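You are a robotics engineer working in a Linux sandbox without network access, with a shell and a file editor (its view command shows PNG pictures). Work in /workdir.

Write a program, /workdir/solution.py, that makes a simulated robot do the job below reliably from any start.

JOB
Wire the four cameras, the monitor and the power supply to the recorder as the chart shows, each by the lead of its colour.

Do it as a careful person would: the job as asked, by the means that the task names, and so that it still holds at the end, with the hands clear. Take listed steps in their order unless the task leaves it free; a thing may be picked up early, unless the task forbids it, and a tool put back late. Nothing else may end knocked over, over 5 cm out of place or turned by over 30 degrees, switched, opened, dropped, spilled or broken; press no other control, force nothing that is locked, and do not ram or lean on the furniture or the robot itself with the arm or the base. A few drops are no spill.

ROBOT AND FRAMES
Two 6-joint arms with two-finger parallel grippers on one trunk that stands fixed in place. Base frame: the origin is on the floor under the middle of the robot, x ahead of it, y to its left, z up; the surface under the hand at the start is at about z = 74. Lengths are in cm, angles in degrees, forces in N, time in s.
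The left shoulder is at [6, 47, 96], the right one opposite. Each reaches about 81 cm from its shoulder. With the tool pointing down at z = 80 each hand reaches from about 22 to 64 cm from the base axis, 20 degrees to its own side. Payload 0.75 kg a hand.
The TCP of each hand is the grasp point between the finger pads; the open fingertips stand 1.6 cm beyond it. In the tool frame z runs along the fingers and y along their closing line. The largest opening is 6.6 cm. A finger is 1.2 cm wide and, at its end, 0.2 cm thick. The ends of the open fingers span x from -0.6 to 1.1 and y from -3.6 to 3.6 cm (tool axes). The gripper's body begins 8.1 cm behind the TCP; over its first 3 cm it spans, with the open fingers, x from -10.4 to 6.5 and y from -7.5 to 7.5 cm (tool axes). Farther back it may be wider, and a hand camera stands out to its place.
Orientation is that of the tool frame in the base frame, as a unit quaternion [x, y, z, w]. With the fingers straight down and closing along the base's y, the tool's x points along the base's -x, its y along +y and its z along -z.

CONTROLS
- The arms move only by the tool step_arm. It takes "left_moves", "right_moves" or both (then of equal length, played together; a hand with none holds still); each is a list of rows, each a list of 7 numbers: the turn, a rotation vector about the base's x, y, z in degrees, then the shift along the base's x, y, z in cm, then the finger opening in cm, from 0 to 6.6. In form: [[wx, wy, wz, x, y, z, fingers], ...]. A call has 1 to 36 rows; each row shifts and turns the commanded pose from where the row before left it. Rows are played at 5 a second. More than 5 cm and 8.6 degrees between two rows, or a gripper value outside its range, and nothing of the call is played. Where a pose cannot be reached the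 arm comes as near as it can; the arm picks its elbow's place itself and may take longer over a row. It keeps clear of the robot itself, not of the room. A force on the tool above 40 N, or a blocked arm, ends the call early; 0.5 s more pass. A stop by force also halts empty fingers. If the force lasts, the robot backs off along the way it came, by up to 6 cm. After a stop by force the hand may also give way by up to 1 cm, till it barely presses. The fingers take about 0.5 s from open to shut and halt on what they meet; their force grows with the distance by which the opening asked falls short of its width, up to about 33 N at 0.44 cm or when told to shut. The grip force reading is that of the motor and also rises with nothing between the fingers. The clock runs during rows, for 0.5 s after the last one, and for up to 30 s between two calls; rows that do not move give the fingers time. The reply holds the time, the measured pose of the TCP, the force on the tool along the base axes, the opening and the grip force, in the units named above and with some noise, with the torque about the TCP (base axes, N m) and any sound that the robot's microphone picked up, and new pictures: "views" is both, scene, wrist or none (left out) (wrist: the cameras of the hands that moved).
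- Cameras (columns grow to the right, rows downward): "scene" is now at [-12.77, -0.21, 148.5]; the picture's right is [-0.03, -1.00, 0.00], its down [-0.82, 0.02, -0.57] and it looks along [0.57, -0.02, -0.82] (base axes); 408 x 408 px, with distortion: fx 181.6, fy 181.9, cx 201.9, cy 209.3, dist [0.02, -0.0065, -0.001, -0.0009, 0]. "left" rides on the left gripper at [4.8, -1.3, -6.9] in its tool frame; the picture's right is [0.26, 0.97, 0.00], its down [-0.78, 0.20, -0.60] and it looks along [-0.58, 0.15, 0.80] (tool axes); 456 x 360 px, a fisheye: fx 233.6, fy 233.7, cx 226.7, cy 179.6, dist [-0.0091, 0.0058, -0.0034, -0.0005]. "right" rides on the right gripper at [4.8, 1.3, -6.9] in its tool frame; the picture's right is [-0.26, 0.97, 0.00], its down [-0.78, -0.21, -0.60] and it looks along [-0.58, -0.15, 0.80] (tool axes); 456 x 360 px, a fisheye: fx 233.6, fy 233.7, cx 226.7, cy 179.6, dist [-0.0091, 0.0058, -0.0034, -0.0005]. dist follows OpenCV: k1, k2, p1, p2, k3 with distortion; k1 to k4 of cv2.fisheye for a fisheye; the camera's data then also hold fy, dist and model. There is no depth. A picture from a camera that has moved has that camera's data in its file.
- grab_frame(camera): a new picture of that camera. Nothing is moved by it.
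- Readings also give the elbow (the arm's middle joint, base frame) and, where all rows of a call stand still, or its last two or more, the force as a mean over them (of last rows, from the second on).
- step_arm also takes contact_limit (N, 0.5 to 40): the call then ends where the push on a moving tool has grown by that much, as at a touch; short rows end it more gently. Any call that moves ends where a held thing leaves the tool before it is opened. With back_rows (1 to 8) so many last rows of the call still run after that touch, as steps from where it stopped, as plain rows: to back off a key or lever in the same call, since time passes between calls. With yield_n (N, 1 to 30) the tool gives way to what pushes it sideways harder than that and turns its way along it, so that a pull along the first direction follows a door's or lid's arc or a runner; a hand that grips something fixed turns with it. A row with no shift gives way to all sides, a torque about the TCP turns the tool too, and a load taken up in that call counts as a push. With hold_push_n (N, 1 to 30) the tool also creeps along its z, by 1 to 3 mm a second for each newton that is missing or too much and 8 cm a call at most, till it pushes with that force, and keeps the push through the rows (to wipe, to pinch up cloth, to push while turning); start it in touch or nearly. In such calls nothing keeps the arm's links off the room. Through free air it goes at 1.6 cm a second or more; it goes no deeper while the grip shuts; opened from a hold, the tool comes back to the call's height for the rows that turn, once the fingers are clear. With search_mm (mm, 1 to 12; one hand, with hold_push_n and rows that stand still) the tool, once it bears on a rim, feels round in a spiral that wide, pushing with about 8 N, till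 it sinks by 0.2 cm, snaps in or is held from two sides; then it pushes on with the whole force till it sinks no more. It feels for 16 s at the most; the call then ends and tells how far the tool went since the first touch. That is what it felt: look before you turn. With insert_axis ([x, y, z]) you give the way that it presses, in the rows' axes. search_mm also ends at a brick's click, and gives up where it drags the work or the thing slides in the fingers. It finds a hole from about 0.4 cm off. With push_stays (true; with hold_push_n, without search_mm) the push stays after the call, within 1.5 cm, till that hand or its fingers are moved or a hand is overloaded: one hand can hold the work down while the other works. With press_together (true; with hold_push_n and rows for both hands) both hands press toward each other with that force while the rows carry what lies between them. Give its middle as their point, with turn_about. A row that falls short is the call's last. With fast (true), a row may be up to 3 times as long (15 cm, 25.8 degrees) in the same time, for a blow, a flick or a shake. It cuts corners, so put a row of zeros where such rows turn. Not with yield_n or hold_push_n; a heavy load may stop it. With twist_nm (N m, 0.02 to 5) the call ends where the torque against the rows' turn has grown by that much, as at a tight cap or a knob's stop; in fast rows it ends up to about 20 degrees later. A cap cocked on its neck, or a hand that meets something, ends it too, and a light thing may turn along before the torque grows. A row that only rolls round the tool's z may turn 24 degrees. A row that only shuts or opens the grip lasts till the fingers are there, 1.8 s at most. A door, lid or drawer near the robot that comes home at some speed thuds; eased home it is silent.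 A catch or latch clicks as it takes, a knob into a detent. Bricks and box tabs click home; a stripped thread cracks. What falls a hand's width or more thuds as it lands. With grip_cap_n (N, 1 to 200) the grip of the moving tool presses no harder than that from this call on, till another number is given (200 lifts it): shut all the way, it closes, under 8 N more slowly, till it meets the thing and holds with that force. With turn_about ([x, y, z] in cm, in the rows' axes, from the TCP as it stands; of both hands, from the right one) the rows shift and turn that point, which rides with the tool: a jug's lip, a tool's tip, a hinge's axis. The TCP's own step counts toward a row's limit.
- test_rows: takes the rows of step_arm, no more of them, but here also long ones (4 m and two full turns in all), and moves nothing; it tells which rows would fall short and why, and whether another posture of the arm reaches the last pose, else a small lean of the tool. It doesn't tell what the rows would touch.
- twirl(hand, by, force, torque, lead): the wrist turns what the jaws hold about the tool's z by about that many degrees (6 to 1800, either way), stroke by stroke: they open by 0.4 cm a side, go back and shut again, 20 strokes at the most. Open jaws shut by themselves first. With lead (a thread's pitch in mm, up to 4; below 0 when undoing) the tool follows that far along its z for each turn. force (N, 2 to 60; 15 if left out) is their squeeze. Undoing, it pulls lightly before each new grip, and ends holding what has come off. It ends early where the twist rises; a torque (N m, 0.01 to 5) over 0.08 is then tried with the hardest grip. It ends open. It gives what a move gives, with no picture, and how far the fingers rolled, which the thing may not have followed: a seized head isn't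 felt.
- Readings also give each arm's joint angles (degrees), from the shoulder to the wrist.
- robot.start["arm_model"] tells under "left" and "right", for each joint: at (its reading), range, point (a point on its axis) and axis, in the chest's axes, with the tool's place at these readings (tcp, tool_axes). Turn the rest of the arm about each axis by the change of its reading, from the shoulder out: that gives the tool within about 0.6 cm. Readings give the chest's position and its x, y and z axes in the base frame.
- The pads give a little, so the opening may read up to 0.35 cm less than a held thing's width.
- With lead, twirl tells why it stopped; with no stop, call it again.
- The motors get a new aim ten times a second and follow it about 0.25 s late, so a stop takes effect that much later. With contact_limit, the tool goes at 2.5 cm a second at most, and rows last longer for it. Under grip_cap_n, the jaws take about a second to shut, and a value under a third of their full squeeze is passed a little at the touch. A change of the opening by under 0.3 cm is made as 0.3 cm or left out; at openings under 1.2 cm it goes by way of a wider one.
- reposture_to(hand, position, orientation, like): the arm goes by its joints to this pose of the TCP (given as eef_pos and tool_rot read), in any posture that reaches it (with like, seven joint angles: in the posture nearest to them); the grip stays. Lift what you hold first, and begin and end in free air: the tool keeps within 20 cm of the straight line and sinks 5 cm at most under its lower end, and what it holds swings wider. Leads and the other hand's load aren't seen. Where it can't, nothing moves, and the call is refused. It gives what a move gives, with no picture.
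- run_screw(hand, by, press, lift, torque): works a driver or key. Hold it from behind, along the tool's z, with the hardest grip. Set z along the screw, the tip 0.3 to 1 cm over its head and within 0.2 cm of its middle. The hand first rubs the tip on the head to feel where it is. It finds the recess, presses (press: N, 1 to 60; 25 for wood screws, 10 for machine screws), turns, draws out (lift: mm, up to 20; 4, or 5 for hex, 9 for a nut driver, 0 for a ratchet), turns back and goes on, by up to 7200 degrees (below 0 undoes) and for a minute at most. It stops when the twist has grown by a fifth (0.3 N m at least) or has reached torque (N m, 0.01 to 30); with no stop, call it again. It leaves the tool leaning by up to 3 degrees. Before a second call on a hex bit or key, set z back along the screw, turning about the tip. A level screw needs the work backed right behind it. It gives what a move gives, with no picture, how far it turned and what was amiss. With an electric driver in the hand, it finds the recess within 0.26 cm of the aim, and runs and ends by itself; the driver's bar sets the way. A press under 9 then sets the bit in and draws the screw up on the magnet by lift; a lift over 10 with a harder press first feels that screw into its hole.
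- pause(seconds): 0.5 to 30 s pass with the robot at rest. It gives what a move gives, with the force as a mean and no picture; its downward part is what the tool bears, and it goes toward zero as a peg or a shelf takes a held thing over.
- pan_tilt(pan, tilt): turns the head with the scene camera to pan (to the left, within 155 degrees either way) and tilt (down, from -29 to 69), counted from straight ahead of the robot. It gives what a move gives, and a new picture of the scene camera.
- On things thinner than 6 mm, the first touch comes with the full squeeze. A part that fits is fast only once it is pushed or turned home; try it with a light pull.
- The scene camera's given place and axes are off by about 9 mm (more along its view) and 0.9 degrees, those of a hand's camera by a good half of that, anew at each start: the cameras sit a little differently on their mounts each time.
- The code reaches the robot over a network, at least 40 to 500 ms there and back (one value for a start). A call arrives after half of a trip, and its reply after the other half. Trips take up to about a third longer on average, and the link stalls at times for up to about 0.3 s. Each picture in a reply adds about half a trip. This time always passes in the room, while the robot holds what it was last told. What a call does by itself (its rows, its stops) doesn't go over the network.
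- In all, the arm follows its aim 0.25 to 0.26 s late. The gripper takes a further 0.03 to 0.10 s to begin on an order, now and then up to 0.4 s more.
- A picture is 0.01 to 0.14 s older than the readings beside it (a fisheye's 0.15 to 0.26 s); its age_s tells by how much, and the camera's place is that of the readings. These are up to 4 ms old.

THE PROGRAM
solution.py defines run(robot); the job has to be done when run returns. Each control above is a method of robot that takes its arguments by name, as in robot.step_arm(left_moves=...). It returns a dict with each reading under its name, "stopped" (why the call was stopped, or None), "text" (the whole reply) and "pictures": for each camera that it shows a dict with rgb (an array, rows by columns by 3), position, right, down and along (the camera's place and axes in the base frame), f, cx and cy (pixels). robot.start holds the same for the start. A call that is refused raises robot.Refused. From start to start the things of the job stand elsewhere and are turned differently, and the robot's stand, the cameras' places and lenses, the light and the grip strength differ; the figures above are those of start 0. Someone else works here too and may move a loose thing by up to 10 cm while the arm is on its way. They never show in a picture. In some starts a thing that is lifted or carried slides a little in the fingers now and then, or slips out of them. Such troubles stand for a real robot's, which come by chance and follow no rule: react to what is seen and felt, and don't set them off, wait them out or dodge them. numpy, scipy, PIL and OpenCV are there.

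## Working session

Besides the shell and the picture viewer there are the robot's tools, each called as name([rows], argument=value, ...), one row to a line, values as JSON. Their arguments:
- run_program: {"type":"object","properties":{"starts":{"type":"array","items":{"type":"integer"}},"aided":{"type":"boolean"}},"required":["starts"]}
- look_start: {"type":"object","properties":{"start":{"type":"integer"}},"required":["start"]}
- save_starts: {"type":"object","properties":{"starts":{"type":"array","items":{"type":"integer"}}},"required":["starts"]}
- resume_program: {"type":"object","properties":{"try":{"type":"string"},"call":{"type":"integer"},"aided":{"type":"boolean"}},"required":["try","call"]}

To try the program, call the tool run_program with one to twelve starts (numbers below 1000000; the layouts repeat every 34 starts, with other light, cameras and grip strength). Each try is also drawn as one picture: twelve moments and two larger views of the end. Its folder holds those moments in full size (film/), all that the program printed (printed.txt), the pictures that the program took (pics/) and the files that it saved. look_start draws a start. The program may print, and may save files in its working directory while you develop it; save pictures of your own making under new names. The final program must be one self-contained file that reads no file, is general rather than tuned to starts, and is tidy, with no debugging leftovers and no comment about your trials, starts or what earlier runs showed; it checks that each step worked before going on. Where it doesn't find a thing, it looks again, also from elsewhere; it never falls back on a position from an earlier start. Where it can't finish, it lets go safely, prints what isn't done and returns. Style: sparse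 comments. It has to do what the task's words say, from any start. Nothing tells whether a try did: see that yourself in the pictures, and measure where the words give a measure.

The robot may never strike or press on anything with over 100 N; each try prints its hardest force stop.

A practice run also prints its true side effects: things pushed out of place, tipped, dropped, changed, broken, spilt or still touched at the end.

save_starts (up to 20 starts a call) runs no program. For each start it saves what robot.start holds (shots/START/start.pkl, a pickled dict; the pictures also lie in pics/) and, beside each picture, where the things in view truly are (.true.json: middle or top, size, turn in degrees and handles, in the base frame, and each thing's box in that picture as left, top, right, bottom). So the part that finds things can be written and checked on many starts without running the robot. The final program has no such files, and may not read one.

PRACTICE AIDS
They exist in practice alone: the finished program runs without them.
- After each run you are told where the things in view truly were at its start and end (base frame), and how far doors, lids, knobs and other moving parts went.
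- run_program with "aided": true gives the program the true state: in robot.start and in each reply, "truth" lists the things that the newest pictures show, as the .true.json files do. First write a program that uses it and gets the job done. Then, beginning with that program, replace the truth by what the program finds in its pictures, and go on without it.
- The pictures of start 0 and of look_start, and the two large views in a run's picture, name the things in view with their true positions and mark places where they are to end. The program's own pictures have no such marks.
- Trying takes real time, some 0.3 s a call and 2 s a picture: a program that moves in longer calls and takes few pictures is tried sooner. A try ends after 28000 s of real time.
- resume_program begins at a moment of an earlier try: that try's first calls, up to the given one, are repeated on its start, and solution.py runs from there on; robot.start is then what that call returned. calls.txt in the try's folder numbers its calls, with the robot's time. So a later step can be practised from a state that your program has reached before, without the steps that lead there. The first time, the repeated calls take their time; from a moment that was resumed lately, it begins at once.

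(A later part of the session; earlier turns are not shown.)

View /workdir/v/a.png

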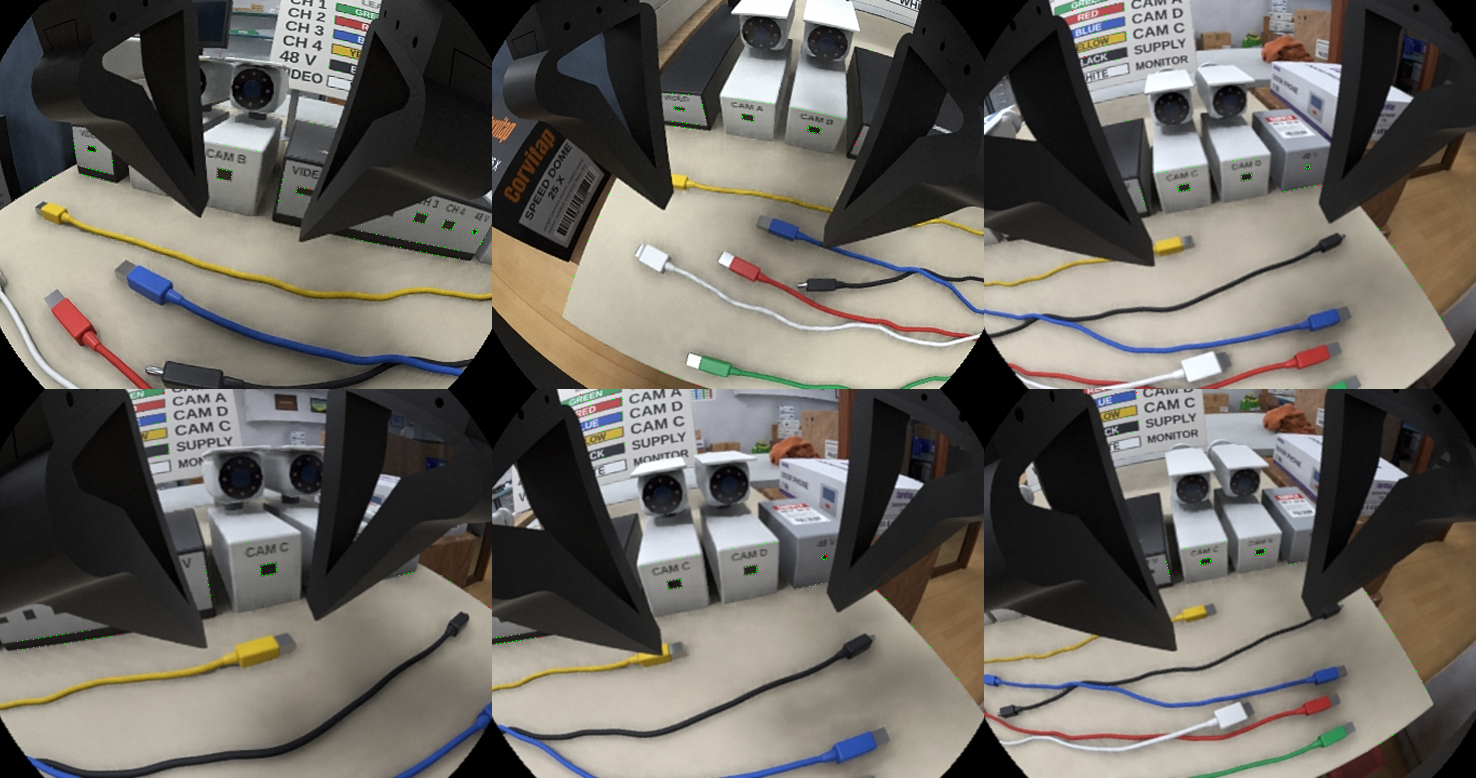

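```bash
cd /workdir && cat build.sh && wc -l src/*.py tools/* && cat src/1_geo.py src/2_model.py
```

```text
#!/bin/sh
cd /workdir; if [ "$1" = final ]; then cat src/[1-9]*.py > solution.py; else cat src/[1-9]*.py tools/dbg.py $1 > solution.py; fi; python3 -m py_compile solution.py
     227 src/1_geo.py
      57 src/2_model.py
     129 src/3_kin.py
     165 src/4_plug.py
     185 src/5_arm.py
      56 src/6_plan.py
     282 src/7_job.py
      17 tools/ba_e.py
      48 tools/ba_fingers.py
      27 tools/ba_joints.py
      53 tools/ba_row.py
      39 tools/base.py
      41 tools/cam.py
      73 tools/dbg.py
      78 tools/dq.pkl
      92 tools/fit.py
       6 tools/layouts.pkl
      41 tools/lib.py
      17 tools/mont.py
     105 tools/mounts.pkl
       8 tools/plot.py
     175 tools/poses2.pkl
      15 tools/searches.py
      10 tools/show.py
  157193 tools/startviews.pkl
       3 tools/tr.sh
      29 tools/truecam.py
  159171 total
"""Wires the cameras, the monitor and the supply to the recorder.

Lengths are in cm and angles in degrees. Poses are 4x4 matrices in the bench frame: its origin lies on
the table under the middle of the recorder's face, x points into the devices, y to the left, z up.
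"""
import itertools

import cv2
import numpy as np
from numpy.linalg import inv, norm
from scipy.spatial.transform import Rotation

RNG = np.random.default_rng(0)
GREY = (1 / 3, 1 / 3, 1 / 3)


# ---------------------------------------------------------------- geometry

def turn(w):
    return cv2.Rodrigues(np.radians(np.array(w, float)))[0]


def pose(p=(0, 0, 0), R=np.eye(3)):
    T = np.eye(4)
    T[:3, :3], T[:3, 3] = R, p
    return T


def facing(p=(0, 0, 0), yaw=0., rise=0., roll=0.):
    """Pose whose x axis points along yaw and rises by rise."""
    return pose(p, turn((0, 0, yaw)) @ turn((0, -rise, 0)) @ turn((roll, 0, 0)))


def angles(T):
    yaw, dip, roll = Rotation.from_matrix(T[:3, :3]).as_euler('ZYX', degrees=True)
    return np.array([yaw, -dip, roll])


def nudged(T, x):
    return pose(T[:3, 3] + x[:3], turn(x[3:]) @ T[:3, :3])


def shifted(T, d):
    return pose(T[:3, 3] + d, T[:3, :3])


def gap(A, B):
    """The nudge that takes A to B."""
    w = Rotation.from_matrix(B[:3, :3] @ A[:3, :3].T).as_rotvec(degrees=True)
    return np.r_[B[:3, 3] - A[:3, 3], w]


def mapped(T, P):
    return np.asarray(P, float) @ T[:3, :3].T + T[:3, 3]


def ramp(v, low, high):
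    return np.clip((v - low) / (high - low), 0, 1)


def wrap(a, period=360):
    return (a + period / 2) % period - period / 2


def slopes(f, x, h=1e-3):
    f0 = f(x)
    return np.stack([(f(x + d) - f0) / h for d in np.eye(len(x)) * h], -1)


def sample(img, uv):
    flat = uv.reshape(-1, 2).astype(np.float32)
    grid = np.r_[flat, np.zeros((1024 - len(flat) % 1024, 2), np.float32)].reshape(-1, 1024, 2)
    out = cv2.remap(img, grid, None, cv2.INTER_LINEAR, borderMode=cv2.BORDER_CONSTANT)
    return out.reshape((-1,) + img.shape[2:])[:len(flat)].reshape(uv.shape[:-1] + img.shape[2:])


class View:
    """A picture with its lens, its pose T and a mask of the pixels that show the scene."""

    def __init__(self, pic):
        self.rgb = pic['rgb'].astype(np.float32)
        u, _, vt = np.linalg.svd(np.array([pic['right'], pic['down'], pic['along']], float).T)
        self.stated = self.T = pose(pic['position'], u @ vt)
        self.f, self.c = np.array([pic['f'], pic['fy']]), np.array([pic['cx'], pic['cy']])
        self.k, self.fisheye = np.array(pic['dist'], float), pic['model'] == 'fisheye'
        h, w = self.rgb.shape[:2]
        y, x = np.mgrid[:h, :w]
        inside = (x > 1) & (y > 1) & (x < w - 2) & (y < h - 2)
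        if self.fisheye:
            inside &= np.hypot(x - self.c[0], y - self.c[1]) < 1.02 * self.f[0]
        self.clear = inside.astype(np.float32)

    def pixels(self, Q):
        k = self.k
        if self.fisheye:
            r = np.hypot(Q[..., 0], Q[..., 1]) + 1e-12
            a = np.minimum(np.arctan2(r, Q[..., 2]), 1.6)
            a2 = a * a
            m = Q[..., :2] * (a * (1 + a2 * (k[0] + a2 * (k[1] + a2 * (k[2] + a2 * k[3])))) / r)[..., None]
        else:
            x, y = (np.clip(Q[..., i] / np.maximum(Q[..., 2], 1e-6), -2, 2) for i in (0, 1))
            r2 = x * x + y * y
            g = 1 + r2 * (k[0] + r2 * (k[1] + r2 * k[4]))
            m = np.stack([x * g + 2 * k[2] * x * y + k[3] * (r2 + 2 * x * x),
                          y * g + k[2] * (r2 + 2 * y * y) + 2 * k[3] * x * y], -1)
        return m * self.f + self.c

    def project(self, P):
        return self.pixels(mapped(inv(self.T), P))

    def blank(self, P, margin=2):
        """Masks the outline of the points P (camera frame)."""
        hull = cv2.convexHull(np.round(self.pixels(P) * 8).astype(np.int32))
        cv2.fillConvexPoly(self.clear, hull, 0, shift=3)
        if margin:
            cv2.polylines(self.clear, [hull], True, 0, 2 * margin, shift=3)


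# ---------------------------------------------------------------- fitting edge models to pictures
# An edge model has a row per sample: point, tangent, normal, and the mix of colours that rises along the normal.

def edge(a, b, normal, count, trim=.08, mix=GREY):
    a, b = np.array(a, float), np.array(b, float)
    s = np.linspace(trim, 1 - trim, count)
    return np.c_[a + s[:, None] * (b - a), np.tile(np.r_[(b - a) / norm(b - a), normal, mix], (count, 1))]


def outline(y, z, w, h, sign, across, up, mix=GREY):
    """Edges of a rectangle in the plane x = 0; sign is 1 where it is darker than its ground."""
    rows = []
    for s in (-1, 1):
        rows.append(edge((0, y - w / 2, z + s * h / 2), (0, y + w / 2, z + s * h / 2), (0, 0, s * sign), across, .12, mix))
        rows.append(edge((0, y + s * w / 2, z - h / 2), (0, y + s * w / 2, z + h / 2), (0, s * sign, 0), up, .25, mix))
    return np.vstack(rows)


def carried(T, E):
    R = T[:3, :3].T
    return np.c_[mapped(T, E[:, :3]), E[:, 3:6] @ R, E[:, 6:9] @ R, E[:, 9:]]


def traces(view, E):
    """Pixels, tangents and normals in the picture of edges given in the camera frame."""
    uv = view.pixels(E[:, :3])
    t = view.pixels(E[:, :3] + .01 * E[:, 3:6]) - uv
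    t /= norm(t, axis=1, keepdims=True) + 1e-12
    n = t[:, ::-1] * [1, -1]
    side = ((view.pixels(E[:, :3] + .01 * E[:, 6:9]) - uv) * n).sum(1)
    return uv, t, n * np.where(side < 0, -1, 1)[:, None]


def gradients(view, blur):
    """Picture gradients along columns and rows, per colour, with their size saturated."""
    soft = cv2.GaussianBlur(np.log(view.rgb + 14), (0, 0), blur)
    G = np.dstack([cv2.Sobel(soft, -1, 1, 0), cv2.Sobel(soft, -1, 0, 1)]) * blur / 8
    return G * view.clear[..., None] / np.sqrt((G ** 2).sum(2, keepdims=True) / 3 + .05 ** 2)


def search(view, P, weights, features, to_camera, cov, count, power):
    """Random search for the nudge, within cov, that lays the points P on the features that their weights ask for."""
    best = np.zeros((1, len(cov)))
    keep = sample(view.clear, view.pixels(mapped(to_camera(best[0]), P))) > .5
    if keep.sum() < 12:
        return best[0]
    P, weights = P[keep], weights[keep].astype(np.float32)
    root, info = np.linalg.cholesky(cov), inv(cov)
    place = lambda x: view.pixels(mapped(to_camera(x), P))
    spread = np.median(norm(slopes(place, best[0]) @ root, axis=(1, 2)))
    while True:
        F, J = features(float(np.clip(spread / 4, 1, 4))), slopes(place, best[0])
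        steps = RNG.normal(size=(count, len(cov))) @ root.T * spread / np.median(norm(J @ root, axis=(1, 2)))
        X = np.r_[best, best[RNG.integers(len(best), size=count)] + steps]
        U = place(best[0]) + np.tensordot(X - best[0], J, (1, 2))
        match = sum(np.einsum('ijk,jk->ij', sample(F[..., k:k + 3].copy(), U), weights[:, k:k + 3]) for k in (0, 3))
        score = (np.clip(match, 0, 1) ** power).sum(1) - .5 * ((X @ info) * X).sum(1)
        best = X[np.argsort(-score)[:20]]
        if spread < 1.2:
            return best[0]
        spread /= 2


def peaks(strength, offsets, reach):
    """For each profile the offset of its best peak, near ones preferred, and whether it has one."""
    mid = strength[:, 1:-1]
    top = (mid >= strength[:, 2:]) & (mid > strength[:, :-2]) & (mid > 1)
    score = np.where(top, np.minimum(mid, 5) * np.exp(-.5 * (offsets[1:-1] / reach) ** 2), 0)
    i, j = np.arange(len(mid)), score.argmax(1) + 1
    a, b, c = strength[i, j - 1], strength[i, j], strength[i, j + 1]
    return offsets[j] + .25 * (a - c) / np.minimum(a - 2 * b + c, -1e-6), score.max(1) > 0


def profiles(img, uv, t, n, offsets):
    U = uv[:, None, None] + offsets[None, :, None, None] * n[:, None, None] + np.array([-1, 0, 1])[:, None] * t[:, None, None]
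    return sample(img, U).mean(2)


def brightness_steps(view, E, uv, t, n, reach):
    s = np.arange(-reach - 1.5, reach + 1.51, .5)
    p = profiles(view.rgb, uv, t, n, s).mean(2)
    rise = p[:, 3:] + p[:, 2:-1] - p[:, 1:-2] - p[:, :-3]
    level = (p[:, 3:] + p[:, :-3]) / 2 + 12
    shift, found = peaks(rise / level.mean(1, keepdims=True) / .12, s[:-3] + .75, reach)
    return shift, found & (profiles(view.clear, uv, t, n, s).min(1) > .9)


def refine(view, model, to_camera, x, cov, steps=brightness_steps, reaches=(3, 2, 1.5, 1.5), noise=.7):
    """Robust least squares on sub-pixel edges. Gives the nudge, its covariance, and which samples agree and show."""
    info = inv(cov)
    for reach in reaches:
        E = model(x) if callable(model) else model
        uv, t, n = traces(view, carried(to_camera(x), E))
        shift, found = steps(view, E, uv, t, n, reach)
        miss = lambda z: ((view.pixels(mapped(to_camera(z), E[:, :3])) - uv) * n).sum(1) - shift
        for _ in range(3):
            e, J = miss(x), slopes(miss, x)
            w = found / (1 + (e / (.3 * reach)) ** 2) / noise ** 2
            H = J.T @ (J * w[:, None]) + info
            x = x - np.linalg.solve(H, J.T @ (w * e) + info @ x)
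    return x, inv(H), found & (abs(miss(x)) < 1), sample(view.clear, uv) > .9


def align(view, E, to_camera, cov, count=2500):
    """Finds edges whose contrast is known."""
    n = traces(view, carried(to_camera(np.zeros(6)), E))[2]
    weights = (n[:, :, None] * E[:, None, 9:]).reshape(-1, 6)
    x = search(view, E[:, :3], weights, lambda blur: gradients(view, blur), to_camera, cov, count, 3)
    return refine(view, E, to_camera, x, cov)


# ---------------------------------------------------------------- shapes of the things

PORT_Z = 3.6
HOLES = {'network': (1.33, .94), 'video': (1.54, .59), 'power': (.62, .62)}
PORTS = {'monitor': ('video', 32.5), 'CAM A': ('network', 24.), 'CAM B': ('network', 16.5), 'VIDEO': ('video', 9.4),
         'CH 1': ('network', 5.4), 'CH 2': ('network', 1.8), 'CH 3': ('network', -1.8), 'CH 4': ('network', -5.4),
         '48 V': ('power', -9.4), 'CAM C': ('network', -16.5), 'CAM D': ('network', -24.), 'supply': ('power', -32.5)}
TABLE_FRONT, TABLE_SIDE, DEVICE_TOP = -27.9, 38.8, 6.27
CHART = facing((32.3, -.8, 15.82), rise=-20)
SWATCH_MIX = ((.33, .33, .33), (-.6, 0, 1.2), (.8, .6, -.8), (-.8, .7, .7), (1.1, -.8, .3))


def bench_edges():
    rows = []
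    for kind, y in PORTS.values():
        if kind == 'power':
            a = np.arange(10) * np.pi / 5
            n = np.c_[0 * a, np.cos(a), np.sin(a)]
            rows.append(np.c_[(0, y, PORT_Z) + HOLES[kind][0] / 2 * n, np.cross((1, 0, 0), n), n, np.tile(GREY, (10, 1))])
        else:
            rows.append(outline(y, PORT_Z, *HOLES[kind], 1, 4, 3 if kind == 'network' else 2))
    rows += [outline(0, 3.515, 23.05, 5.06, -1, 24, 6), outline(32.5, 3.515, 6.41, 5.06, -1, 8, 6)]
    for y, w, count in ((0, 23, 24), (32.3, 6.6, 8), (-32.3, 6.6, 8)):
        rows.append(edge((0, y - w / 2, 0), (0, y + w / 2, 0), (0, 0, -1), count))
    for y in (24, 16.5, -16.5, -24):
        rows.append(edge((0, y - 3, DEVICE_TOP), (0, y + 3, DEVICE_TOP), (0, 0, 1), 7))
    for i, mix in enumerate(SWATCH_MIX):
        rows.append(carried(CHART, outline(0, 3.6 * i, 16.32, 2.42, 1, 6, 2, mix)))
    for s in (-1, 1):
        rows.append(edge((TABLE_FRONT, s * TABLE_SIDE, 0), (0, s * TABLE_SIDE, 0), (0, -s, 0), 16))
    rows.append(edge((TABLE_FRONT, -TABLE_SIDE, 0), (TABLE_FRONT, TABLE_SIDE, 0), (1, 0, 0), 36))
    rows.append(edge((16.7, -11, 6.2), (16.7, 11, 6.2), (1, 0, 0), 12))
    return np.vstack(rows)


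def finger_edges(width):
    a, b = (.88, -.02, 1.53), (-.09, -.02, 1.53)
    E = np.vstack([edge(b, (-1.73, .43, -3.06), (-1, -1, 0), 24, .035), edge(a, b, (0, 0, 1), 5, .2),
                   edge((.88, .2, 1.53), (1.61, 1.67, -2), (0, 1, 0), 20, .05)])
    E[:, 1] += width / 2
    return np.vstack([E, carried(np.diag([1., -1, 1, 1]), E)])


def solid(corners, count=6):
    """Points on all lines between the corners of a convex body."""
    corners = np.array(corners, float)
    s = np.linspace(0, 1, count)[:, None]
    return np.unique(np.vstack([a + s * (b - a) for a, b in itertools.combinations(corners, 2)]).round(3), axis=0)


BENCH = bench_edges()
# Convex pieces of the finger on the tool's +y side, measured from its pad.
FINGER = [solid([(.88, 0, 1.53), (-.09, 0, 1.53), (.88, .22, 1.53), (-.09, .22, 1.53),
                 (2, .55, -3.9), (-2.06, .52, -4), (2, 2.5, -3.9), (-2.06, 2.5, -4)]),
          solid([(x, y, z) for x in (-2.3, 2.1) for y in (.55, 3.7) for z in (-3.6, -6.5)])]
```

```bash
cd /workdir && cat src/3_kin.py src/4_plug.py
```

```text
# ---------------------------------------------------------------- kinematics and calibration

HANDS = ('left', 'right')
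DOWN = pose(R=np.diag([-1., 1, -1]))


class Chain:
    """An arm's six joints, in the base frame."""

    def __init__(self, start, hand):
        model = start['arm_model'][hand]
        chest = pose(start['chest position'], np.array(start['chest axes'], float).T)
        self.used = [i for i, axis in enumerate(model['axis']) if any(axis)]
        self.at, self.range, axes, points = (np.array(model[k], float)[self.used] for k in ('at', 'range', 'axis', 'point'))
        self.axes = axes / norm(axes, axis=1, keepdims=True) @ chest[:3, :3].T
        self.points = mapped(chest, points)
        u, _, vt = np.linalg.svd(np.array(model['tool_axes'], float).T)
        self.tool = chest @ pose(model['tcp'], u @ vt)

    def forward(self, q, jacobian=False):
        R, p, axes, points = np.eye(3), np.zeros(3), [], []
        for angle, axis, point in zip(q - self.at, self.axes, self.points):
            axes.append(R @ axis)
            points.append(R @ point + p)
            step = turn(axis * angle)
            R, p = R @ step, p + R @ (point - step @ point)
        T = pose(p, R) @ self.tool
        if not jacobian:
            return T
        return T, np.c_[np.cross(axes, T[:3, 3] - np.array(points)) * np.pi / 180, axes].T

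    def solve(self, target, q):
        """Joint angles near q for the target, or None."""
        scale = np.array([1, 1, 1, .3, .3, .3])
        for _ in range(40):
            T, J = self.forward(q, True)
            e, J = gap(T, target) * scale, J * scale[:, None]
            if norm(e) < .004:
                return q
            step = J.T @ np.linalg.solve(J @ J.T + 2e-5 * np.eye(6), e)
            q = q + step * min(1, 25 / abs(step).max())
        return None


class Calibration:
    """Kalman filter for the bench's pose in the base frame and for the offsets of both arms' joints."""

    JOINT_SD = (2, 1.5, 1.5, 3.5, 3, 3.5)
    LOOSE = np.diag(np.array([.12, .12, .12, .35, .35, .35]) ** 2)

    def __init__(self, start, bench):
        self.chains = {hand: Chain(start, hand) for hand in HANDS}
        self.first_guess = bench
        self.state = np.zeros(18)
        self.cov = np.diag(np.r_[1.5, 1.5, .4, .2, .2, 1, self.JOINT_SD, self.JOINT_SD] ** 2)

    def parts(self, hand, state=None):
        state = self.state if state is None else state
        return nudged(self.first_guess, state[:6]), state[6:].reshape(2, 6)[HANDS.index(hand)]

    def tool(self, hand, q, read, state=None):
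        """True pose of the tool on the bench, from the joint and pose readings."""
        bench, offsets = self.parts(hand, state)
        chain = self.chains[hand]
        return inv(bench) @ chain.forward(q + offsets) @ inv(chain.forward(q)) @ read

    def joints(self, hand, T, q):
        """Joint readings near q that bring the tool to T on the bench, or None."""
        bench, offsets = self.parts(hand)
        q = self.chains[hand].solve(bench @ T, q + offsets)
        return None if q is None else q - offsets

    def fit(self, view, hand, q, read, mount, edges=BENCH):
        """Places a hand's view by the bench's edges and learns from it. Gives the tool's pose and the edges found."""
        guess = self.tool(hand, q, read)
        J = slopes(lambda s: gap(guess, self.tool(hand, q, read, s)), self.state)
        prior = J @ self.cov @ J.T + self.LOOSE
        to_camera = lambda x: inv(nudged(guess, x) @ mount)
        sight = (guess @ mount)[:3, 3] - edges[:, :3]
        edges = edges[(edges[:, 0] < 0) | (-sight[:, 0] > .25 * norm(sight, axis=1))]
        x, cov, agree, shown = align(view, edges, to_camera, prior)
        info, unsure = inv(prior), np.trace(prior[3:, 3:]) > 4
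        if agree.sum() < max(120 if unsure else 25, (.65 if unsure else .45) * shown.sum()) or x @ info @ x > 30:
            return guess, 0
        gain = self.cov @ J.T @ info
        self.state = self.state + gain @ x
        self.cov = self.cov - gain @ (prior - cov) @ gain.T
        return nudged(guess, x), int(agree.sum())


def find_mount(views, stated):
    """The camera's true pose on the tool, from the fingers' edges in (view, opening) pairs; None if they don't fit."""
    prior = np.diag(np.array([.45, .35, .45, .35, .35, .35]) ** 2)
    to_camera = lambda x: inv(nudged(stated, x))
    fits = []
    for view, width in views:
        E = finger_edges(width)
        x, cov, agree, _ = align(view, E, to_camera, prior, 4000)
        fits.append((agree.sum(), x, inv(cov)))
    most, best, _ = max(fits, key=lambda f: f[0])
    fits = [f for f in fits if norm(f[1][:3] - best[:3]) < .3]
    H = sum(f[2] for f in fits) - (len(fits) - 1) * inv(prior)
    return nudged(stated, np.linalg.solve(H, sum(f[2] @ f[1] for f in fits))) if most >= 45 else None


def mask_fingers(view, mount, width):
    for piece, side in itertools.product(FINGER, (1, -1)):
        view.blank(mapped(inv(mount), (piece + (0, width / 2, 0)) * (1, side, 1)))


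def find_bench(view):
    """Rough pose of the bench from the head's picture, by the coloured bars of the chart; None if it isn't there."""
    tint = view.rgb / (view.rgb.sum(2, keepdims=True) + 30)
    tint = tint - tint.mean(2, keepdims=True)
    x, y = np.meshgrid(np.arange(30, 70, .5), np.arange(-30, 30, .5))
    origins = np.stack([x, y, np.full_like(x, 74)], -1).reshape(-1, 1, 3)
    bars = np.array([[(0, s, 3.6 * i) for s in (-7.4, -6.5, -5.6, 5.6, 6.5, 7.4)] for i in range(1, 5)])
    beyond = bars[:, [0, -1]] * (1, 9.1 / 7.4, 1)
    colour = lambda P: norm(sample(tint, view.project(origins + mapped(CHART, P.reshape(-1, 3)))), axis=2)
    score = np.minimum(colour(bars), .15).reshape(len(origins), 4, -1).mean(2).min(1) - colour(beyond).mean(1)
    if score.max() < .02:
        return None
    guess = pose(origins[score.argmax(), 0])
    prior = np.diag(np.array([2, 1, 1, .7, .7, 1]) ** 2)
    to_camera = lambda z: inv(view.T) @ nudged(guess, z)
    z, _, agree, _ = align(view, BENCH, to_camera, prior)
    return facing(guess[:3, 3] + (z[0], z[1], 0), z[5] / 2) if agree.sum() > 100 else None


# ---------------------------------------------------------------- plugs
# A plug's frame lies in the middle of its boot, x towards the tip, y across its broad side.

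class Shape:
    def __init__(self, boot, tip, neck):
        self.boot, self.tip, self.neck = np.array(boot, float), np.array(tip, float), np.array(neck, float)
        self.reach = boot[0] / 2 + tip[0]
        self.parts = [(np.zeros(3), self.boot / 2), (np.array([(boot[0] + tip[0]) / 2, 0, 0]), self.tip / 2)]
        self.cord = (np.array([-boot[0] / 2 - 2, 0, 0]), np.array([2, neck[1] / 2, neck[1] / 2]))

    def edges(self, eye):
        """The edges seen from eye. In place of a colour mix: 1 for the boot's outline, 0 for its creases, -1 for the tip."""
        rows = []
        for part, (centre, half) in enumerate(self.parts):
            for axis, si, sj in itertools.product(range(3), (-1, 1), (-1, 1)):
                u, a, b = np.eye(3)[axis], np.eye(3)[(axis + 1) % 3] * si, np.eye(3)[(axis + 2) % 3] * sj
                mid = centre + (a + b) * half
                sight = (eye - mid) / norm(eye - mid)
                low, high = sorted((sight @ a, sight @ b))
                if high < 0 or (low > 0 and (part or low < .15)) or (part and mid[0] < centre[0]):
                    continue
                role = -1 if part else int(low <= 0)
                normal = a + b if role else a - b
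                count = int(np.clip(half[axis] * 8, 3, 9))
                rows.append(edge(mid - u * half, mid + u * half, normal, count, .14 / half[axis] / 2 + .05, (role, 0, 0)))
        E = np.vstack(rows)
        hidden = pierces(E[:, :3], eye, *self.cord) | ((E[:, 9] < 0) & pierces(E[:, :3], eye, np.zeros(3), self.boot / 2 + .03))
        return E[~hidden & ~((E[:, 9] > 0) & pierces(E[:, :3], eye, *self.parts[1]))]


def pierces(P, eye, centre, half):
    """Whether the lines from the points P to eye pass through the box."""
    d = eye - P + 1e-9
    t = np.sort(np.stack([(centre - half - P) / d, (centre + half - P) / d]), axis=0)
    return t[1].min(1) > np.maximum(t[0].max(1), 0)


SHAPES = {'network': Shape((2.68, 1.29, 1.07), (1.22, 1.18, .77), (1, .8)),
          'video': Shape((2.7, 1.91, 1.06), (.87, 1.38, .42), (1, .8)),
          'power': Shape((2.68, 1.06, 1.06), (.95, .42, .42), (1, .8))}


def colour_steps(view, E, uv, t, n, reach):
    s = np.arange(-reach - 1.5, reach + 1.51, .5)
    p = profiles(view.rgb, uv, t, n, s)
    rise = norm(p[:, 3:] + p[:, 2:-1] - p[:, 1:-2] - p[:, :-3], axis=2)
    shift, found = peaks(rise / (p.mean((1, 2))[:, None] + 20) / .14, s[:-3] + .75, reach)
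    return shift, found & (sample(view.clear, uv) > .5)


KINDS = {'green': 'network', 'red': 'network', 'blue': 'network', 'yellow': 'network', 'white': 'video', 'black': 'power'}
HUES = {'green': (-1, .05), 'red': (.87, -.48), 'blue': (-.45, .89), 'yellow': (.08, -1)}
CELL = .15
GRID = np.stack(np.meshgrid(np.arange(TABLE_FRONT - 4, .5, CELL), np.arange(-TABLE_SIDE - 4, TABLE_SIDE + 4, CELL), [.8],
                            indexing='ij'), -1)[:, :, 0]
ON_TABLE = (GRID[..., 0] > TABLE_FRONT + .5) & (GRID[..., 0] < -1) & (abs(GRID[..., 1]) < TABLE_SIDE - .5)


def table_colour(view):
    uv = view.project(GRID[::3, ::3][ON_TABLE[::3, ::3]])
    uv = uv[sample(view.clear, uv) > .9]
    return np.median(sample(view.rgb, uv), 0) if len(uv) > 300 else None


def tints(view, table):
    """For each lead's colour, how much each pixel looks like it."""
    a = np.log((cv2.GaussianBlur(view.rgb, (0, 0), .7) + 8) / (table + 8))
    u, w, light = a[..., 0] - a[..., 1], a[..., 2] - (a[..., 0] + a[..., 1]) / 2, a.mean(2)
    size = np.hypot(u, w) + 1e-6
    maps = {c: ramp(size, .18, .36) * ramp((u * hue[0] + w * hue[1]) / size, .86, .95) for c, hue in HUES.items()}
    plain = (view.clear * (size < .07) * (light > -1)).astype(np.float32)
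    light = light - cv2.blur(light * plain, (61, 61)) / (cv2.blur(plain, (61, 61)) + .01)
    maps['white'] = ramp(w + .4 * np.minimum(light, .25), .08, .16) * ramp(size, .36, .26) * ramp(light, -.15, 0)
    maps['black'] = ramp(light, -.45, -.7) * ramp(size, .45, .3)
    return {c: m.astype(np.float32) for c, m in maps.items()}


def plan_view(view):
    """The table from above in each lead's colour, and the cells that the view shows."""
    uv, sight = view.project(GRID), view.T[:3, 3] - GRID
    seen = (sight[..., 2] > .5 * norm(sight, axis=2)) & (sample(view.clear, uv) > .9)
    return {colour: sample(tint, uv) * seen for colour, tint in view.tints.items()}, seen


def plan_values(plan, P):
    return sample(plan, ((P[..., :2] - GRID[0, 0, :2]) / CELL)[..., ::-1])


def boot_candidates(top, colour, count):
    """Likely boots in a plan view as (score, pose), best first."""
    half = SHAPES[KINDS[colour]].boot[1] / 2
    cells = np.argwhere(cv2.blur(top, (7, 7)) > .55)
    if not len(cells):
        return []
    yaws = np.arange(-180, 180, 10)
    along = np.c_[np.cos(np.radians(yaws)), np.sin(np.radians(yaws))]
    soft = cv2.GaussianBlur(top, (0, 0), .8)

    def mean(x0, x1, y):
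        steps = np.linspace(x0, x1, 6)[:, None, None] * along + y * along[:, ::-1] * (-1, 1)
        return sample(soft, (cells[:, None, None] + steps / CELL)[..., ::-1]).mean(1)

    body = np.minimum(mean(-1.1, 1.1, .4), mean(-1.1, 1.1, -.4))
    flanks = mean(-1.1, 1.1, half + .55) + mean(-1.1, 1.1, -half - .55)
    scores = body * (.75 + .25 * mean(-2.9, -1.6, 0)) - .25 * flanks - .5 * mean(1.7, 3, 0)
    score, found = scores.max(1), []
    while len(found) < count and score.max() > .3:
        k = score.argmax()
        found.append((float(score[k]), facing((*GRID[tuple(cells[k])][:2], .6), yaws[scores[k].argmax()])))
        score[norm(cells - cells[k], axis=1) * CELL < 1.6] = 0
    return found


def patches(shape, E, eye, colour):
    """Points that should show the lead's colour, and points round the boot that should not."""
    half, inner = shape.boot / 2, [[(x - shape.boot[0] / 2, 0, 0) for x in (-.5, -.8, -1.1, -1.4)]]
    for axis, side in itertools.product(range(3), (-1, 1)):
        P = np.insert(np.array(list(itertools.product((-.7, -.25, .25, .7), repeat=2))), axis, side, 1) * half
        sight = (eye - P.mean(0)) / norm(eye - P.mean(0))
        if side * sight[axis] > .25 and (axis or side < 0) and (colour != 'white' or (axis, side) == (2, 1)):
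            inner.append(P)
    rim = E[E[:, 9] > 0]
    out = np.cross(rim[:, 3:6], eye - rim[:, :3])
    out *= (np.sign((out * rim[:, 6:9]).sum(1)) / norm(out, axis=1))[:, None]
    outer = rim[:, :3] + .28 * out
    return np.vstack(inner), outer[~pierces(outer, outer + 1.5 * (outer - eye), *shape.cord) & ~pierces(outer, eye, *shape.cord)]


class Sighting:
    """A plug fitted to one view, starting from guess; sd bounds the shift and turn in the plug's own axes."""

    def __init__(self, view, colour, guess, sd, count=1500):
        shape, tint = SHAPES[KINDS[colour]], view.tints[colour]
        prior = np.diag(np.array(sd, float) ** 2)
        place = lambda x: guess @ nudged(np.eye(4), x)
        to_camera = lambda x: inv(view.T) @ place(x)
        eye = lambda x: inv(to_camera(x))[:3, 3]
        x = np.zeros(6)
        E = shape.edges(eye(x))
        inner, outer = patches(shape, E, eye(x), colour)
        n = traces(view, carried(to_camera(x), E))[2]
        weights = np.vstack([np.c_[n[:, 0] ** 2, 2 * n[:, 0] * n[:, 1], n[:, 1] ** 2, np.zeros((len(n), 3))],
                             np.tile(np.eye(6)[3], (len(inner), 1)), np.tile(np.eye(6)[4], (len(outer), 1))])

        def features(blur):
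            G, soft = gradients(view, blur), cv2.GaussianBlur(tint, (0, 0), blur)
            gx, gy = G[..., :3], G[..., 3:]
            soft = np.where(view.clear > .5, soft, .5)
            return np.dstack([(gx * gx).mean(2), (gx * gy).mean(2), (gy * gy).mean(2), soft, 1 - soft, soft])

        x = search(view, np.vstack([E[:, :3], inner, outer]), weights, features, to_camera, prior, count, 1.5)
        E = shape.edges(eye(x))
        x, self.cov, self.agree, shown = refine(view, E, to_camera, x, prior, colour_steps, (2, 1.5, 1.5))
        self.T, self.edges, self.surprise = place(x), E, float(x @ inv(prior) @ x)
        looks = []
        for P in patches(shape, E, eye(x), colour):
            uv = view.pixels(mapped(to_camera(x), P))
            clear = sample(view.clear, uv)
            looks.append(float((sample(tint, uv) * clear).sum() / (clear.sum() + 1e-6)))
        self.filled, self.spilt = looks
        self.shown = float(shown.mean())
        self.match = float((self.agree & shown).sum() / max(shown.sum(), 10))
        self.score = (self.match + self.filled - self.spilt) / 2 - self.surprise / 200
```

```bash
cd /workdir && cat src/5_arm.py src/6_plan.py
```

```text
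# ---------------------------------------------------------------- arms

WRIST = 20


class Trouble(Exception):
    """A step did not work; the caller may look again and retry."""


def hand_pose(p, yaw=0., pitch=0., roll=0.):
    """Tool pose with the camera behind, fingers swung forward from straight down by pitch."""
    return facing(p, yaw, 0, roll) @ facing(rise=pitch) @ DOWN


def blend(A, B, laps):
    """The way from A to B as a function of 0..1, and its length in rows; laps adds whole turns about the vertical."""
    yaws = [angles(T @ DOWN)[0] for T in (A, B)]
    tilts = [gap(np.eye(4), facing(yaw=-yaw) @ T @ DOWN)[3:] for yaw, T in zip(yaws, (A, B))]
    swing, lean, shift = wrap(yaws[1] - yaws[0]) + 360 * laps, tilts[1] - tilts[0], B[:3, 3] - A[:3, 3]
    way = lambda s: facing(A[:3, 3] + s * shift, yaws[0] + s * swing) @ pose(R=turn(tilts[0] + s * lean)) @ DOWN
    return way, norm(shift), abs(swing) + norm(lean)


class Arm:
    def __init__(self, rig, name):
        self.rig, self.name, self.side = rig, name, 1 if name == 'left' else -1
        self.bias, self.mount = np.zeros(6), None
        self.update(rig.robot.start)
        self.grip = min(self.width, 6.6)

    def update(self, reply):
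        get = lambda key: reply[self.name + '_' + key]
        self.read = pose(get('eef_pos'), Rotation.from_quat(get('tool_rot')).as_matrix())
        self.q = np.array(get('joint angles'), float)[self.chain.used]
        self.width, self.force = get('grip_width'), np.array(get('wrist_force'))

    @property
    def chain(self):
        return self.rig.calibration.chains[self.name]

    @property
    def tool(self):
        return nudged(self.rig.calibration.tool(self.name, self.q, self.read), self.bias)

    def slack(self, q):
        """Degrees left to the nearest joint limit."""
        return min((q - self.chain.range[:, 0]).min(), (self.chain.range[:, 1] - q).min())

    def strain(self, T):
        """How awkward a tool pose is for this arm: 0 if easy, infinite if out of reach."""
        calibration = self.rig.calibration
        base = calibration.parts(self.name)[0] @ T
        out = mapped(base, (0, 0, -WRIST)) - self.chain.points[1]
        swing = -np.degrees(np.arctan2(out[1], out[0]))
        seed = np.array([swing * self.side, 25, 85, 0, 60, wrap(swing + angles(base @ DOWN)[0]) * self.side])
        q = calibration.joints(self.name, T, seed) if norm(out) < 62 else None
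        if q is None or self.slack(q) < 8 or q[2] < 32 or q[4] < 13:
            return np.inf
        return max(0, 80 - q[2]) / 20 + max(0, 25 - q[4]) / 6 + max(0, 20 - self.slack(q)) / 12

    def route(self, targets, stride=3., start=None):
        """Joint readings, a row apart, along straight lines through the targets; None if the arm can't follow."""
        A, q = start or (self.tool, self.q)
        route = []
        for B in targets:
            for laps in (0, -1, 1):
                way, length, swing = blend(A, B, laps)
                count, leg = int(max(1, np.ceil(length / stride), np.ceil(swing / 7.5))), [q]
                for s in np.arange(1, count + 1) / count:
                    step = self.rig.calibration.joints(self.name, nudged(way(s), -self.bias), leg[-1])
                    if step is None or self.slack(step) < min(3, self.slack(q) - .5):
                        break
                    parts = int(np.ceil(abs(step - leg[-1]).max() / 12 + 1e-6))
                    leg += list(np.linspace(leg[-1], step, parts + 1)[1:])
                else:
                    break
            else:
                return None
            route += leg[1:]
            A, q = B, leg[-1]
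        return route

    def rows(self, route, grip):
        poses, rows = [self.read] + [self.chain.forward(q) for q in route], []
        for A, B in zip(poses, poses[1:]):
            step = gap(A, B)
            parts = int(max(1, np.ceil(norm(step[:3]) / 4.8), np.ceil(norm(step[3:]) / 8.4)))
            rows += [[*(step[3:] / parts), *(step[:3] / parts), grip]] * parts
        return rows

    def play(self, rows, **options):
        for i in range(0, len(rows), 36):
            moves = {self.name + '_moves': [[float(v) for v in row] for row in rows[i:i + 36]]}
            reply = self.rig.note(self.rig.robot.step_arm(views='none', **moves, **options))
            if reply['stopped']:
                break
        self.grip = rows[-1][6]
        return reply

    def move(self, *targets, grip=None, stride=3., rest=1, **options):
        """One pass through the targets. Gives the reply."""
        grip = self.grip if grip is None else grip
        if norm(gap(self.tool, targets[-1])[:3]) > 6:
            self.bias = np.zeros(6)
        route = self.route(targets, stride)
        if route is None:
            raise Trouble('the %s hand cannot reach' % self.name)
        return self.play(self.rows(route, grip) + [[0] * 6 + [grip]] * rest, **options)

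    def go(self, *targets, within=.8, tries=3, **options):
        """Moves through the targets and trims the end pose."""
        for _ in range(tries):
            self.move(*targets, **options)
            targets, miss = targets[-1:], gap(self.tool, targets[-1])
            if norm(miss[:3]) < within and norm(miss[3:]) < 1 + 4 * within:
                return
        if norm(miss[:3]) > within + 1:
            raise Trouble('the %s hand was held up' % self.name)

    def set_grip(self, grip, **options):
        return self.play([[0] * 6 + [grip]] * 2, **options)

    def picture(self):
        view = View(self.rig.robot.grab_frame(camera=self.name)['pictures'][self.name])
        self.read = view.stated @ inv(self.stated_mount)
        return view

    def look(self, view=None):
        """A placed picture from this hand. It also refreshes the calibration."""
        view, calibration = view or self.picture(), self.rig.calibration
        mask_fingers(view, self.mount, self.width)
        tool, view.edges = calibration.fit(view, self.name, self.q, self.read, self.mount, self.rig.edges)
        self.bias = gap(calibration.tool(self.name, self.q, self.read), tool)
        view.T = tool @ self.mount
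        table = table_colour(view)
        self.table = self.table if table is None else table
        view.tints = tints(view, self.table)
        return view


class Rig:
    def __init__(self, robot):
        self.robot, self.edges = robot, BENCH
        self.calibration = Calibration(robot.start, self.locate_bench())
        self.arms = [Arm(self, name) for name in HANDS]

    def note(self, reply):
        for arm in self.arms:
            arm.update(reply)
        return reply

    def locate_bench(self):
        bench = find_bench(View(self.robot.start['pictures']['scene']))
        for pan, tilt in ((0, 48), (12, 42), (-12, 42)):
            if bench is None:
                bench = find_bench(View(self.robot.pan_tilt(pan=pan, tilt=tilt)['pictures']['scene']))
        if bench is None:
            raise Trouble('the chart is not in sight')
        return bench

    def calibrate(self, arm):
        """Finds the camera's seat on the hand and the arm's errors."""
        first = View(self.robot.start['pictures'][arm.name])
        reading = pose(self.robot.start[arm.name + '_eef_pos'], Rotation.from_quat(self.robot.start[arm.name + '_tool_rot']).as_matrix())
        arm.stated_mount, arm.table = inv(reading) @ first.stated, np.array([170., 160, 150])
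        seen, good = [(first, arm.width)], 0
        for x, y, z, pitch, grip in ((-17, 17, 17, 12, 6.6), (-11, 12, 9, 25, 4), (-14, 20, 13, 18, 6.6), (-19, 14, 20, 5, 5)):
            arm.go(hand_pose((x, y * arm.side, z), 0, pitch), grip=grip, within=2, rest=2)
            view = arm.picture()
            seen.append((view, arm.width))
            arm.mount = find_mount(seen, arm.stated_mount)
            if arm.mount is not None:
                clear = view.clear.copy()
                good += arm.look(view).edges > 100
                view.clear = clear
            if good >= 2:
                return
        raise Trouble('the %s camera does not make out the bench' % arm.name)

    def park(self, arm, grip=None):
        """Lifts the hand and takes it out to its own side."""
        spot = inv(self.calibration.parts(arm.name)[0]) @ hand_pose((27, 40 * arm.side, 98))
        arm.go(shifted(arm.tool, (0, 0, max(0, 12 - arm.tool[2, 3]))), spot, within=3, grip=grip)


# ---------------------------------------------------------------- planning grasps

DEVICES = [((0, -36, -1), (40, 36, DEVICE_TOP)), ((8.5, -27.5, 0), (40, -13, 12.7)), ((8.5, 13, 0), (40, 27.5, 12.7))]
BODY = solid(list(itertools.product((-10.4, 6.5), (-7.5, 7.5), (-8.1, -11.1))), 4)
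WEDGE = np.vstack([np.linspace(tip, root, 24) for tip, root in
                   (((.88, .25, 1.53), (2.9, 4.25, -8.1)), ((-.09, .25, 1.53), (-3.5, 4.25, -8.1)))])
PITCHES = (12, 20, 28, 35)


def finger_points(opening):
    P = WEDGE + (0, opening / 2, 0)
    return np.vstack([P, P * (1, -1, 1)])


def port_pose(port, back=0.):
    """Pose of a plug whose tip is that far before the port."""
    kind, y = PORTS[port]
    return pose((-SHAPES[kind].reach - back, y, PORT_Z))


class Grasp:
    """A way to take a thing that lies at G: lean tips the hand sideways, flip turns it about, slide moves it to the tip."""

    def __init__(self, arm, pitch, lean=0, flip=0, slide=0., width=1.3, gape=1.3):
        self.arm, self.pitch, self.lean, self.flip, self.slide = arm, pitch, lean, flip, slide
        self.width, self.opening = width, width + gape
        self.kind = (arm.name, pitch, lean, flip)

    def tool(self, G):
        T = G @ facing((self.slide, 0, 0), roll=self.lean) @ hand_pose((0, 0, 0), self.flip, self.pitch) @ pose((-.4, 0, -1.53))
        lowest = mapped(T, finger_points(self.width))[:, 2].min()
        return shifted(T, (0, 0, max(G[2, 3] - .42 - abs(self.lean) / 150, 0) - lowest))

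    def clearance(self, G, seated):
        """Least distance of the hand from the devices and the seated plugs, and of its body from the leads on the table."""
        T = self.tool(G)
        body = mapped(T, BODY)
        P = np.vstack([mapped(T, finger_points(self.opening)), body])
        blocks = DEVICES + [((-4, PORTS[p][1] - .9, 0), (0, PORTS[p][1] + .9, PORT_Z + .6)) for p in seated]
        return min(body[:, 2].min() - 1.8, *(np.maximum(low - P, P - high).max(1).min() for low, high in blocks))

    def hindrance(self, G, clutter):
        """How much of other leads lies where the fingers come down."""
        x, y = np.meshgrid(np.linspace(-.8, .7, 7) + self.slide, np.linspace(self.width / 2 + .15, self.opening / 2 + .2, 3))
        sides = [np.stack([x, y * side, 0 * x], -1) for side in (1, -1)]
        return sum(float(plan_values(clutter, mapped(G, P)).mean()) for P in sides)


def levelled(T):
    """A loose plug's pose without its roll, and flat on the table unless it plainly lies on something."""
    yaw, rise, _ = angles(T)
    if T[2, 3] < .85 and abs(rise) < 8:
        return facing((*T[:2, 3], .57), yaw)
    return facing((*T[:2, 3], max(T[2, 3], .57)), yaw, rise)
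```

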